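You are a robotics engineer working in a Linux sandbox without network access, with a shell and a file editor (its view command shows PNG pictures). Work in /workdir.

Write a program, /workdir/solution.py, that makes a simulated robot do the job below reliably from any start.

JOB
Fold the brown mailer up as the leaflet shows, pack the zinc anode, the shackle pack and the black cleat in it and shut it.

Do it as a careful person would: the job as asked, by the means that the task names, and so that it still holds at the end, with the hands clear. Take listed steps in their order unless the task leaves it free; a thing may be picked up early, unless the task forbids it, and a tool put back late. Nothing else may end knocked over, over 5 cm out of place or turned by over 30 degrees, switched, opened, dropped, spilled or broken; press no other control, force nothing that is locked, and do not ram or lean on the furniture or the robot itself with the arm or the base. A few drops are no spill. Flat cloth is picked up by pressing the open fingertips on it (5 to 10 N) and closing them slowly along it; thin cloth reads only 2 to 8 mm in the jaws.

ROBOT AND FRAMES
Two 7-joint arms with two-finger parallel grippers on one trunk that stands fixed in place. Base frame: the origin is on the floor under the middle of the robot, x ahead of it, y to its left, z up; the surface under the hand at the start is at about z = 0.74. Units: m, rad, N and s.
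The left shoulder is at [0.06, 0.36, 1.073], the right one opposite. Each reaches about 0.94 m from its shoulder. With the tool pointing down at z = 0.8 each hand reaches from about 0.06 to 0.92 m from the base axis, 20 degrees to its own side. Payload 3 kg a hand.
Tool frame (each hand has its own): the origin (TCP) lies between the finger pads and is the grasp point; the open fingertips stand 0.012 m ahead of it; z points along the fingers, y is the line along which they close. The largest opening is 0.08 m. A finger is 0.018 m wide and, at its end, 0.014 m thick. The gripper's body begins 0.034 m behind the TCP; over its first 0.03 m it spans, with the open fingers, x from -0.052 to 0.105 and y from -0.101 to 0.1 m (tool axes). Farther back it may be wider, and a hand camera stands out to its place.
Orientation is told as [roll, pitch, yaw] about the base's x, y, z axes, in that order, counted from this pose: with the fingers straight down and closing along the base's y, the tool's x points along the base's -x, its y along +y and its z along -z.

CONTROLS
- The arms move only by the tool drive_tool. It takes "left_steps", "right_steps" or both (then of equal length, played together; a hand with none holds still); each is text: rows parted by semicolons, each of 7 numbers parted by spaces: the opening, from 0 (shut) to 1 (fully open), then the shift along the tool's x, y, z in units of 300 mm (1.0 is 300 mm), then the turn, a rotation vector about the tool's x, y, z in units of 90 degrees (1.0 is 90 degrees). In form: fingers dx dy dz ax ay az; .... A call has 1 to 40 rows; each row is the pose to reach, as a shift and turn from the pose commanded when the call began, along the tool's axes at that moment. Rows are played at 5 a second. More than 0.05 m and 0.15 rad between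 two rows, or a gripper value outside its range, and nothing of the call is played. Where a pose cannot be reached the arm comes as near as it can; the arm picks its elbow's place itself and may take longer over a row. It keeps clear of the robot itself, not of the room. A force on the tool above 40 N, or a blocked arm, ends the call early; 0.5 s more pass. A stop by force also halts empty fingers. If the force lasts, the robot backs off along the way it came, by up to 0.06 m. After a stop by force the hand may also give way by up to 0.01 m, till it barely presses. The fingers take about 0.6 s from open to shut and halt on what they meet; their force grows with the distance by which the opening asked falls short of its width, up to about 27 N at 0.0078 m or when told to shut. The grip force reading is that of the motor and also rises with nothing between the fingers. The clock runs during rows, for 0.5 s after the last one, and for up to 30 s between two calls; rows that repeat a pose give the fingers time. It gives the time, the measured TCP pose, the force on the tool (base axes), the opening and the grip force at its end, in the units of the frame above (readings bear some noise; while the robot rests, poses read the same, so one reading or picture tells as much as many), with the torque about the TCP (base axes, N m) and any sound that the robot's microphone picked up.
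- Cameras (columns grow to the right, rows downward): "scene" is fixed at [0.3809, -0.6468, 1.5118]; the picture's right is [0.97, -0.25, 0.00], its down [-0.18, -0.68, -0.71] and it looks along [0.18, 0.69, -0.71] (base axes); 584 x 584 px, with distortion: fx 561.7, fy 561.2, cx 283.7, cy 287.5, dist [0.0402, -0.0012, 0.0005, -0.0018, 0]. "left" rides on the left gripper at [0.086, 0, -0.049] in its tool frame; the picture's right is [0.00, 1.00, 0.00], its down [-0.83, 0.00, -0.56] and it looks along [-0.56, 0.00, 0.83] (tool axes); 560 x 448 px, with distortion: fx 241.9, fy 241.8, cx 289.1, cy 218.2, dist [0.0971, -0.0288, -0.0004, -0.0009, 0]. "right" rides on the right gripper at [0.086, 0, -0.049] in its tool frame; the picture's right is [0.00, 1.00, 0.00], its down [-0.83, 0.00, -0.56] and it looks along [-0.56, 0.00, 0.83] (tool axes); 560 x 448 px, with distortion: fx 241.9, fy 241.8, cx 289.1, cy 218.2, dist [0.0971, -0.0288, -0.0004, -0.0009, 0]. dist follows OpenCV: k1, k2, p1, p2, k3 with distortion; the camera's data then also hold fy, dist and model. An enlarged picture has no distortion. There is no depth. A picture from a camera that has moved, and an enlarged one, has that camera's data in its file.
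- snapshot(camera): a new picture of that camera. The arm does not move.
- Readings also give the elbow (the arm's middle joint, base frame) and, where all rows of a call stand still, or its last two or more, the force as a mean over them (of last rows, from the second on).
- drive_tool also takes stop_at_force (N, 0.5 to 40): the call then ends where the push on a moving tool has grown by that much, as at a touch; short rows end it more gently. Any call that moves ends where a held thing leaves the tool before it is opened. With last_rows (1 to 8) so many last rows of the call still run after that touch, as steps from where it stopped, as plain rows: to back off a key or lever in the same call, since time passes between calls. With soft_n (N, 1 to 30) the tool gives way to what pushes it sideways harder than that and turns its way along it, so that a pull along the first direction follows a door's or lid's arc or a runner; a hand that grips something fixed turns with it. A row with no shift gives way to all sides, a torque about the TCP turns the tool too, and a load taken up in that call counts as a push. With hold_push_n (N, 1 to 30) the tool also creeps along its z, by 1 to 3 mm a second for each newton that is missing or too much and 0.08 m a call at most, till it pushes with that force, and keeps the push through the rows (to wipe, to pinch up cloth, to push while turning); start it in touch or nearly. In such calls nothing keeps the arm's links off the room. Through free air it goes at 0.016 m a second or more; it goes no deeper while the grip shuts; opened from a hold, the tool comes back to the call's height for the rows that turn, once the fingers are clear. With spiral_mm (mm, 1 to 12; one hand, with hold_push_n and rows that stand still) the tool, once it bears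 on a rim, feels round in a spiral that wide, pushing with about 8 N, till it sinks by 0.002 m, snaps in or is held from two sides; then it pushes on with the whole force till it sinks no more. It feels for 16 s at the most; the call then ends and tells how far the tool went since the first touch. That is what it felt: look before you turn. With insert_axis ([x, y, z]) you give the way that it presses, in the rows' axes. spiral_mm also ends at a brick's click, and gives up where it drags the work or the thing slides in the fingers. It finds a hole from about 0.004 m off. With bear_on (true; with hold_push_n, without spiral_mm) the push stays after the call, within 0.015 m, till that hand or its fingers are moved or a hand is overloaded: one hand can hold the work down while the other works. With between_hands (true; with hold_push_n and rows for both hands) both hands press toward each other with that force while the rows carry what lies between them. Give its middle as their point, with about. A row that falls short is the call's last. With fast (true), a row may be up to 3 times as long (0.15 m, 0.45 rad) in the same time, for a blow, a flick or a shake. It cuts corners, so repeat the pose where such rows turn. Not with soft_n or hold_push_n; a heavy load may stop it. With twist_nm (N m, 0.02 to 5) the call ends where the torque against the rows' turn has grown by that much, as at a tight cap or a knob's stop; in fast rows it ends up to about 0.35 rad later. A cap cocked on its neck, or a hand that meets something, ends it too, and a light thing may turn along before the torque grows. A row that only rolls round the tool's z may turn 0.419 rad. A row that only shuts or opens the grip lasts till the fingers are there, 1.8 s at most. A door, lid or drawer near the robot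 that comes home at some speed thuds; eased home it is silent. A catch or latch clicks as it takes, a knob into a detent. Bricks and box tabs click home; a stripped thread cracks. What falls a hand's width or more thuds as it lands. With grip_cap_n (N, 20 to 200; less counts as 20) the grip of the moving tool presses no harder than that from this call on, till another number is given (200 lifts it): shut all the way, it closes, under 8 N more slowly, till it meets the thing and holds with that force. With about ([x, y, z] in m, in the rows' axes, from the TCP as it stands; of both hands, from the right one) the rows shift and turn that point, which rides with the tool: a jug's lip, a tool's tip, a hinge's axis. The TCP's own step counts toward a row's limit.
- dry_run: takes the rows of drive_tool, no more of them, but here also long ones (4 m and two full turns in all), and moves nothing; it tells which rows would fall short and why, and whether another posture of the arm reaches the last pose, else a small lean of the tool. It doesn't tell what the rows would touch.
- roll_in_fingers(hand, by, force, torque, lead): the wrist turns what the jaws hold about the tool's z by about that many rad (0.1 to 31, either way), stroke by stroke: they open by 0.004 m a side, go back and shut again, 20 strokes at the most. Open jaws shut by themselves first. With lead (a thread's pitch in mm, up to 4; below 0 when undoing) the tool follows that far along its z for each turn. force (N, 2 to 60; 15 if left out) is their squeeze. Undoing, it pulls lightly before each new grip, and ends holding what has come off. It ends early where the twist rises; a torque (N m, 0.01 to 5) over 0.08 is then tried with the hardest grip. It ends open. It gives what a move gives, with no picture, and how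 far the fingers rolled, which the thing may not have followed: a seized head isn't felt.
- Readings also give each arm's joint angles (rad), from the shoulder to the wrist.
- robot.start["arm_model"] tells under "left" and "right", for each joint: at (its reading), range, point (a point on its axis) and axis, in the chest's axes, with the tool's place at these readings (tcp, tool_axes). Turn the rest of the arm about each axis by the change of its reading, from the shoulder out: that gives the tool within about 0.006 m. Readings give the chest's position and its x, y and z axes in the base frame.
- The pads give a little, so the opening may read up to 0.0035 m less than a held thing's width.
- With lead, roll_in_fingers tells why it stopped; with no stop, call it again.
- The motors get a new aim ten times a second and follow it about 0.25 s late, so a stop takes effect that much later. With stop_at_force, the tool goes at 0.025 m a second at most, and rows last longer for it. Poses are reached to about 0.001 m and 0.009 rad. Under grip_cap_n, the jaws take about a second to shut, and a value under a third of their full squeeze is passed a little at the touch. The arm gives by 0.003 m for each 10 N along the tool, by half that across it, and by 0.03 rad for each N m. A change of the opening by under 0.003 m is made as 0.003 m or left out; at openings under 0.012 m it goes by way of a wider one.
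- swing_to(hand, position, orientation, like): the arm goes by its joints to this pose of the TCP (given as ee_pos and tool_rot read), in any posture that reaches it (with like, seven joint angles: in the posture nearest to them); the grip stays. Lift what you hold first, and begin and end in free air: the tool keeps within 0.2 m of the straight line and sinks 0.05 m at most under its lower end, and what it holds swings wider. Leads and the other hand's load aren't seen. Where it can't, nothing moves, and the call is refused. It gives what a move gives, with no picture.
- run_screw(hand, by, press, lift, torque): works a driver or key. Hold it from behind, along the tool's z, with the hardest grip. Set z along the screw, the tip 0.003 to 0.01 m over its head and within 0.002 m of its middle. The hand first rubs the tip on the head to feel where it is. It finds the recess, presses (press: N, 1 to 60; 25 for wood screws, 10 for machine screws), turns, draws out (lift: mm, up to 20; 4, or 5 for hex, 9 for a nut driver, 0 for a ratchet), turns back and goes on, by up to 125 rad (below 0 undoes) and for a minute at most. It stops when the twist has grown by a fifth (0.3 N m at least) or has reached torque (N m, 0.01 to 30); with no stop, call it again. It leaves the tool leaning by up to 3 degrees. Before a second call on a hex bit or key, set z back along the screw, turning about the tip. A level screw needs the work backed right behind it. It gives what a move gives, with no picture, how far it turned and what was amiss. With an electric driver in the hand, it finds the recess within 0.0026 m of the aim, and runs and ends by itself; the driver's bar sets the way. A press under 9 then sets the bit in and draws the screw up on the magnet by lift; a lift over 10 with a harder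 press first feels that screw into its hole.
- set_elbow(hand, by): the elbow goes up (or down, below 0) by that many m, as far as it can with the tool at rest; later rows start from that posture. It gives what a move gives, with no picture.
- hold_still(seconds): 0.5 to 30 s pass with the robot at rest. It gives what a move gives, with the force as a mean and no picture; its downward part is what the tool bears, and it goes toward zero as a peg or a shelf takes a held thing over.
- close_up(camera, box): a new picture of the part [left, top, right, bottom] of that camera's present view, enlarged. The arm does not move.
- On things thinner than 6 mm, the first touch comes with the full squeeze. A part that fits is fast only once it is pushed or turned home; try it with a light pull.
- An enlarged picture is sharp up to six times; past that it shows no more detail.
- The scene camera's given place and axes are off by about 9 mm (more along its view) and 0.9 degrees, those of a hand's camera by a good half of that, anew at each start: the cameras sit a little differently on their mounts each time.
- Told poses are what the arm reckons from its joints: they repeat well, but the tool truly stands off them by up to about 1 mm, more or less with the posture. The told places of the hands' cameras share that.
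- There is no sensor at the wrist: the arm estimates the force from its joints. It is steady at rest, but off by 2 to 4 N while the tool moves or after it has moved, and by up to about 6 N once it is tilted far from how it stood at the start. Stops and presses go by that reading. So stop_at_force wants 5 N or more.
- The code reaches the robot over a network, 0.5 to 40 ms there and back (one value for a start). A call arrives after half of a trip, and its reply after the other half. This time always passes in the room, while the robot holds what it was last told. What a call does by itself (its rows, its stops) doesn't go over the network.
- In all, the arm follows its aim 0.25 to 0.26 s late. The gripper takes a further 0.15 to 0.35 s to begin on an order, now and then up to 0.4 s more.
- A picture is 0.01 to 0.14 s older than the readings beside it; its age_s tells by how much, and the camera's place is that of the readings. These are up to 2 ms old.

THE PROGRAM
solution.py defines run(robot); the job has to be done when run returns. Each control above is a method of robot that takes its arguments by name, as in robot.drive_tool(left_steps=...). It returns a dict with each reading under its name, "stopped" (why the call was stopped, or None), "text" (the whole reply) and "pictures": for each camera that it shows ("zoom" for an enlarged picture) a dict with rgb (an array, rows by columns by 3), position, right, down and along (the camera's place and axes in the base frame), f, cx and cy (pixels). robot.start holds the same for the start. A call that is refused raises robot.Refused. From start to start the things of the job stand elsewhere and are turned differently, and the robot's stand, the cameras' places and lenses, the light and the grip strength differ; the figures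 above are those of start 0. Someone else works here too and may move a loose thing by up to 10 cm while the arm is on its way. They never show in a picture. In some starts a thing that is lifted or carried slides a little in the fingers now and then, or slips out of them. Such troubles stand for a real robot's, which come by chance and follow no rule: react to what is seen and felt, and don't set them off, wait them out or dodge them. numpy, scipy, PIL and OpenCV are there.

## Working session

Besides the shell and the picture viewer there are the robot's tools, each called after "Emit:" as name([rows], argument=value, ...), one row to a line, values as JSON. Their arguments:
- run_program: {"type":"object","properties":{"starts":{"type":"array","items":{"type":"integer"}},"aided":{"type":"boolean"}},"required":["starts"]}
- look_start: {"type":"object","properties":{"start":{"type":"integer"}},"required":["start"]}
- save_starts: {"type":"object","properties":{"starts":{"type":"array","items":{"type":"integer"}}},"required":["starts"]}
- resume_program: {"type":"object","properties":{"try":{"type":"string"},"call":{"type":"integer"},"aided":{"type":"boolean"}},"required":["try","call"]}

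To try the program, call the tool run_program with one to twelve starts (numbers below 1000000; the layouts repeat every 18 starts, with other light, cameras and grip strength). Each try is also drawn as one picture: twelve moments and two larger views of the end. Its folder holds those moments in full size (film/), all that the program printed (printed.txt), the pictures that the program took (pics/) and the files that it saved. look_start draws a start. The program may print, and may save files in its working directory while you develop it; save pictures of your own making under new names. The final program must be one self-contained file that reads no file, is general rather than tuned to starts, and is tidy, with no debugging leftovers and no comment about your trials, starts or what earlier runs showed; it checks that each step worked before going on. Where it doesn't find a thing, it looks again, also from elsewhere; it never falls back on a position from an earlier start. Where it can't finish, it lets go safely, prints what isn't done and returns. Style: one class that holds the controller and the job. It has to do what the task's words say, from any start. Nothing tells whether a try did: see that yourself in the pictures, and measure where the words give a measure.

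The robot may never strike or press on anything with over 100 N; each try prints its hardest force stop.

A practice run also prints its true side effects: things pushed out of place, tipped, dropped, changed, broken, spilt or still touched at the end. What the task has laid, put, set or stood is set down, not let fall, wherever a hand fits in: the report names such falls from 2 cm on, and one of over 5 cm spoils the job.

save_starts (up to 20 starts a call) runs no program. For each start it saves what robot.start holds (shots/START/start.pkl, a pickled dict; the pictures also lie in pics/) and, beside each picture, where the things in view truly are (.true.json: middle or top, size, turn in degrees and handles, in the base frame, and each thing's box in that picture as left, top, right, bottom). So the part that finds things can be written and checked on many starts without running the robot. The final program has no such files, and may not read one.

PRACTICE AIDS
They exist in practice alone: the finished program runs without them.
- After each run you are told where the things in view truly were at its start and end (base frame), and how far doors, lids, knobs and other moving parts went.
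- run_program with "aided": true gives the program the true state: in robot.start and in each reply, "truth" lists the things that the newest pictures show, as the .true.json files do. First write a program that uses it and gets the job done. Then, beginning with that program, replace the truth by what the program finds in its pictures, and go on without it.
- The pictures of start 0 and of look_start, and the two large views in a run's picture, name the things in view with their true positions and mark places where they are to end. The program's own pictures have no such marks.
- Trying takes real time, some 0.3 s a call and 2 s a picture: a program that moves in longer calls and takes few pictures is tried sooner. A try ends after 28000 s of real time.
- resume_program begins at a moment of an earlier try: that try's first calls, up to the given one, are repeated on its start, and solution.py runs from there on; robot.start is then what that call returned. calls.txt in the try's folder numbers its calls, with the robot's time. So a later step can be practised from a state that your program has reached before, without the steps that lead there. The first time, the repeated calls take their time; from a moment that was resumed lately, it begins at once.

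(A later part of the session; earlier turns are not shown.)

View /workdir/runs/054_start38/film.png

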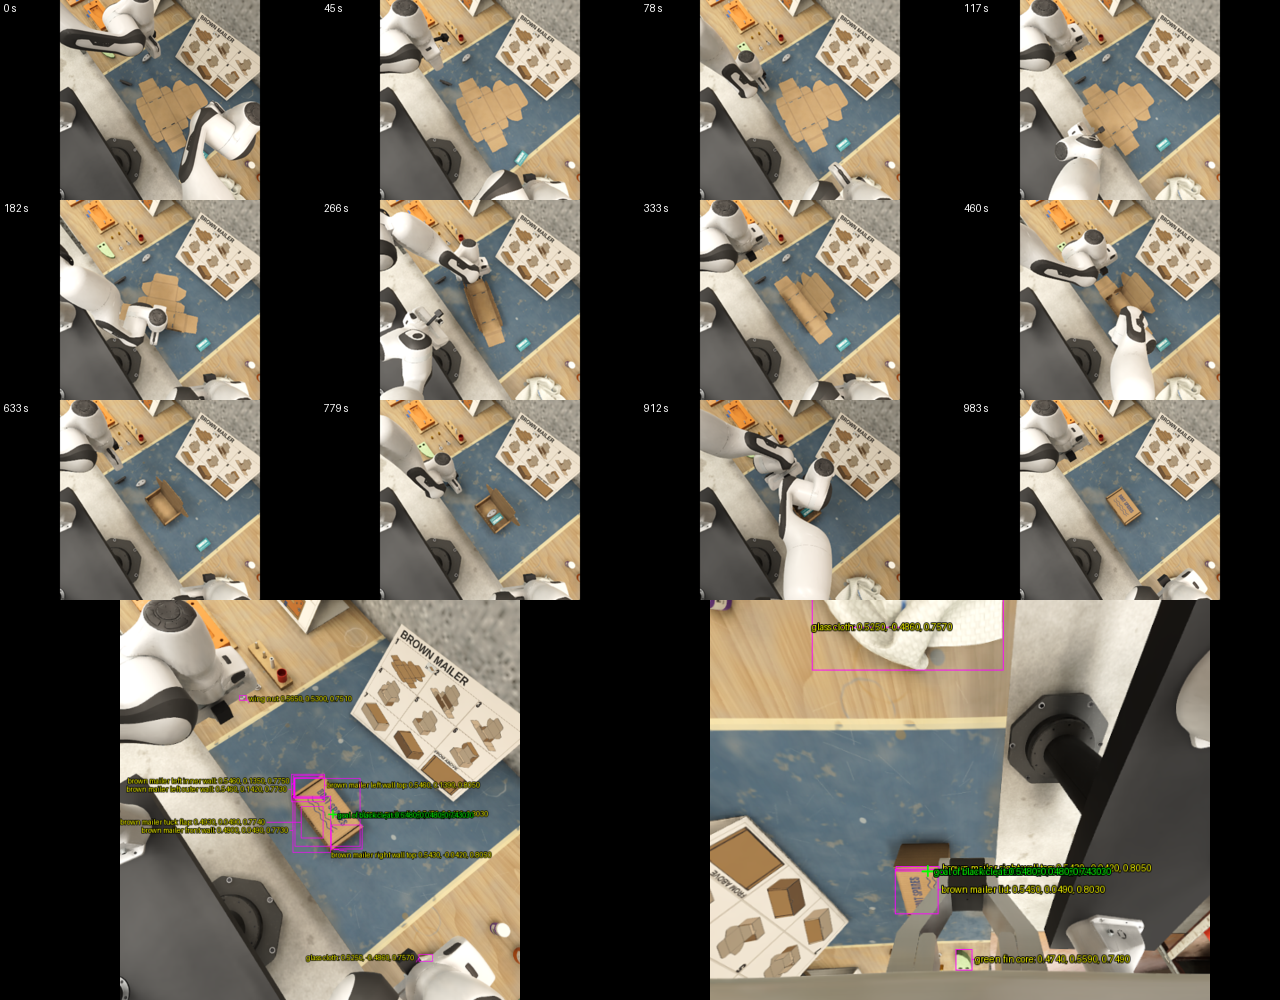

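```bash
cd /workdir && sed -n '/STEP 9 /,/STEP 10 /p' runs/054_start37/log.txt | sed -E 's/ (LBe|LFe|RBe|RFe|Low|Row|Bw|Fw|Liw|Riw|Lwt|Rwt)=-?[0-9]+//g' | cut -c1-170; echo; sed -n '/STEP 7 /,/STEP 10 /p' runs/054_start38/log.txt | sed -E 's/ (LBe|LFe|RBe|RFe|Low|Row|Bw|Fw|Liw|Riw|Lwt|Rwt)=-?[0-9]+//g; s/; the commanded pose is now the measured one//' | cut -c1-170
```

```text
#323 STEP 9 pack the black cleat t714 true [0.754, 0.27, 0.748] 1.0 | d(-1.0 0.5 0) 1.0 t0 | l(1 -2 1) r(2 2 1)
#323 gained 0 t714 | d(-1.0 0.5 0) 1.0 t0 | l(1 -2 1) r(2 2 1)
#326 found black cleat 0.96 [0.754 0.266 0.167] t719 true [0.754, 0.27, 0.748] 1.0 | d(-1.0 0.5 0) 1.0 t0 | l(2 -4 1) r(2 0 1)
#329 gripped 0.0000 t726 | d(-1.0 0.5 0) 1.0 t0 | l(1 -3 1) r(2 1 1)
#329 RETRY the black cleat was missed t726 true [0.69, 0.331, 0.748] 0.0 | d(-1.0 0.5 0) 1.0 t0 | l(1 -3 1) r(2 1 1)
#334 located 1.00 t734 | d(-1.1 0.2 0) 0.9 t0 at [ 0.54  -0.022] -90.9 | l(0 -2 0) r(0 1 -2)
#335 gained 0 t737 | d(-1.1 0.2 0) 0.9 t0 | l(0 -1 0) r(3 2 0)
#338 found black cleat 0.88 [0.7   0.319 4.825] t742 true [0.69, 0.331, 0.748] 0.0 | d(-1.1 0.2 0) 0.9 t0 | l(-0 -3 1) r(2 1 1)
#340 found black cleat 0.93 [0.691 0.328 0.155] t744 true [0.69, 0.331, 0.748] 0.0 | d(-1.1 0.2 0) 0.9 t0 | l(1 -3 2) r(2 2 1)
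#343 gripped 0.0133 t750  | d(-1.1 0.2 0) 0.9 t0 | l(0 -4 0) r(2 1 1)
#346 lowered 0.0133 0.0210 t759 | d(-1.1 0.2 0) 0.9 t0 | l(-0 -4 -1) r(2 1 2)
#351 located 0.95 t768 | d(-1.3 0.1 0) 0.7 t0 at [ 0.54  -0.022] -90.7 | l(-1 -1 0) r(1 1 -0)
#352 gained 285 t770 | d(-1.3 0.1 0) 0.7 t0 | l(1 -2 0) r(2 2 1)
#352 STEP 10 fold the right wing t770 | d(-1.3 0.1 0) 0.7 t0 | l(1 -2 0) r(2 2 1)

#273 STEP 7 pack the zinc anode t606 true [0.654, 0.373, 0.748] 12.0 | d(-0.2 -0.4 0) -0.4 t0 | l(-0 -2 0) r(-2 -0 -0)
#274 off right [-1.2  1.  -3.4] [-2.  -1.2  1.4]
#275 located 0.99 t609 | d(0.0 -0.9 0) 0.0 t0 at [0.542 0.051] -90.0 | l(-1 -0 1) r(-2 -1 1)
#276 off right [-1.1  0.7 -2.7] [-2.6  1.4 -0.8]
#279 found zinc anode 0.96 [ 0.657  0.375 12.222] t618 true [0.654, 0.373, 0.748] 12.0 | d(0.0 -0.9 0) 0.0 t0 | l(-1 -1 1) r(-4 -0 -0)
#282 gripped 0.0330 t623 | d(0.0 -0.9 0) 0.0 t0 | l(-1 -1 2) r(-3 -1 0)
#284 !! stopped in row 14 (left hand): the held thing left the tool  ['heard: thud']
#284 RETRY something slipped out of the jaws t627 | d(0.0 -0.9 0) 0.0 t0 | l(1 -1 1) r(-3 -1 0)
#290 located 0.99 t636 | d(-0.2 -1.0 0) -0.2 t0 at [0.542 0.051] -89.8 | l(-2 -1 1) r(-4 1 -0)
#291 gained 0 t640 | d(-0.2 -1.0 0) -0.2 t0 | l(-2 -2 0) r(-4 -0 -1)
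#294 found zinc anode 0.97 [ 0.53   0.251 -0.091] t643 true [0.527, 0.252, 0.748] 0.0 | d(-0.2 -1.0 0) -0.2 t0 | l(-0 -2 0) r(-2 -0 -1)
#296 found zinc anode 0.97 [ 0.53   0.252 -0.117] t644 true [0.527, 0.252, 0.748] 0.0 | d(-0.2 -1.0 0) -0.2 t0 | l(-1 -2 1) r(-2 -0 -2)
#303 carried t657 | d(-0.0 21.0 0) 0.0 t0 at [ 0.54  -0.018] -90.0 | l(-1 -1 1) r(-2 1 -0)
#306 located 0.96 t663 | d(0.5 1.0 0) -0.1 t0 at [ 0.559 -0.017] -89.9 | l(0 -2 1) r(-3 -1 -1)
#310 found zinc anode 0.96 [0.53  0.253 0.068] t671 true [0.527, 0.252, 0.748] 0.0 | d(0.5 1.0 0) -0.1 t0 | l(-1 -2 1) r(-2 2 0)
#313 gripped 0.0330 t676 | d(0.5 1.0 0) -0.1 t0 | l(-1 0 2) r(-2 1 1)
#314 !! stopped in row 3 (left hand): the held thing left the tool  
#314 RETRY something slipped out of the jaws t677 | d(0.5 1.0 0) -0.1 t0 | l(-0 -1 -1) r(-2 1 1)
#320 located 1.00 t686 | d(0.6 -0.9 0) -0.3 t0 at [ 0.561 -0.017] -89.7 | l(-0 -2 0) r(-2 -1 1)
#321 gained 0 t689 | d(0.6 -0.9 0) -0.3 t0 | l(-1 -3 2) r(-1 1 1)
#324 found zinc anode 0.96 [0.529 0.254 4.041] t692 true [0.526, 0.252, 0.748] 4.0 | d(0.6 -0.9 0) -0.3 t0 | l(-2 -1 1) r(-2 1 0)
#327 gripped 0.0330 t696 | d(0.6 -0.9 0) -0.3 t0 | l(-0 -1 0) r(-2 0 1)
#330 lowered 0.0330 0.0210 t704 | d(0.6 -0.9 0) -0.3 t0 | l(-0 -2 1) r(-2 1 1)
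#335 located 1.00 t713 | d(0.8 -1.1 0) 0.9 t0 at [ 0.561 -0.017] -90.9 | l(-1 -1 0) r(-3 -0 -1)
#336 gained 349 t716 | d(0.8 -1.1 0) 0.9 t0 | l(-1 -1 1) r(-2 1 -0)
#336 STEP 8 pack the shackle pack t716 true [0.596, -0.25, 0.748] 0.0 | d(0.8 -1.1 0) 0.9 t0 | l(-1 -1 1) r(-2 1 -0)
#336 gained 0 t716 | d(0.8 -1.1 0) 0.9 t0 | l(-1 -1 1) r(-2 1 -0)
#339 found shackle pack 0.92 [ 0.597 -0.249  0.06 ] t720 true [0.596, -0.25, 0.748] 0.0 | d(0.8 -1.1 0) 0.9 t0 | l(-0 -2 0) r(-2 0 -1)
#342 gripped 0.0396 t728 | d(0.8 -1.1 0) 0.9 t0 | l(-1 -2 0) r(-3 0 0)
#345 lowered 0.0396 0.0210 t739 | d(0.8 -1.1 0) 0.9 t0 | l(-0 -1 1) r(-2 1 0)
#350 located 1.00 t747 | d(0.4 -0.6 0) 0.6 t0 at [ 0.561 -0.018] -90.6 | l(-0 -1 -0) r(-2 0 0)
#351 gained 745 t750 | d(0.4 -0.6 0) 0.6 t0 | l(-1 -1 1) r(-2 1 0)
#351 STEP 9 pack the black cleat t750 true [0.436, 0.34, 0.748] 0.0 | d(0.4 -0.6 0) 0.6 t0 | l(-1 -1 1) r(-2 1 0)
#351 gained 0 t750 | d(0.4 -0.6 0) 0.6 t0 | l(-1 -1 1) r(-2 1 0)
#354 found black cleat 0.92 [0.437 0.339 0.17 ] t753 true [0.436, 0.34, 0.748] 0.0 | d(0.4 -0.6 0) 0.6 t0 | l(-0 -1 1) r(-2 2 -1)
#357 gripped 0.0132 t757 | d(0.4 -0.6 0) 0.6 t0 | l(-2 -2 0) r(-3 1 -1)
#359 !! stopped in row 6 (left hand): the held thing left the tool  
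#359 RETRY something slipped out of the jaws t760 | d(0.4 -0.6 0) 0.6 t0 | l(-2 -2 0) r(-3 1 -0)
#365 located 0.99 t769 | d(0.5 -0.5 0) 0.7 t0 at [ 0.56  -0.017] -90.7 | l(-0 -1 1) r(-3 -0 -1)
#366 gained 0 t772 | d(0.5 -0.5 0) 0.7 t0 | l(-1 -2 1) r(-2 2 0)
#369 found black cleat 0.92 [0.489 0.288 0.623] t775 true [0.487, 0.288, 0.748] 1.0 | d(0.5 -0.5 0) 0.7 t0 | l(-1 -1 1) r(-1 1 0)
#371 found black cleat 0.92 [0.488 0.288 1.059] t776 true [0.487, 0.288, 0.748] 1.0 | d(0.5 -0.5 0) 0.7 t0 | l(-0 -0 2) r(-1 1 0)
#374 gripped 0.0132 t781 | d(0.5 -0.5 0) 0.7 t0 | l(-2 -2 1) r(-1 0 1)
#377 lowered 0.0132 0.0210 t788 | d(0.5 -0.5 0) 0.7 t0 | l(-0 -2 2) r(-2 0 0)
#382 located 0.92 t797 | d(0.5 -1.2 0) 0.2 t0 at [ 0.561 -0.017] -90.2 | l(-1 -1 1) r(-3 -1 0)
#383 gained 319 t800 | d(0.5 -1.2 0) 0.2 t0 | l(-1 -1 1) r(-2 1 -1)
#383 STEP 10 fold the right wing t800 | d(0.5 -1.2 0) 0.2 t0 | l(-1 -1 1) r(-2 1 -1)
```

```bash
cd /workdir && ls view | tail -40; ls pics | head; ls runs/054_start38 runs/054_start38/pics | head -40
```

```text
a.png
blank.png
leaf.png
leaf0.png
mont0.png
mont1.png
t.png
runs/054_start38:
calls.txt
film
film.png
log.txt
pics
printed.txt
solution.py
states.txt

runs/054_start38/pics:
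000_left.json
000_left.png
000_right.json
000_right.png
000_scene.json
000_scene.png
005_right.json
005_right.png
007_right.json
007_right.png
010_right.json
010_right.png
015_left.json
015_left.png
017_left.json
017_left.png
020_left.json
020_left.png
025_right.json
025_right.png
030_right.json
030_right.png
045_left.json
045_left.png
058_right.json
058_right.png
071_right.json
071_right.png
098_right.json
```

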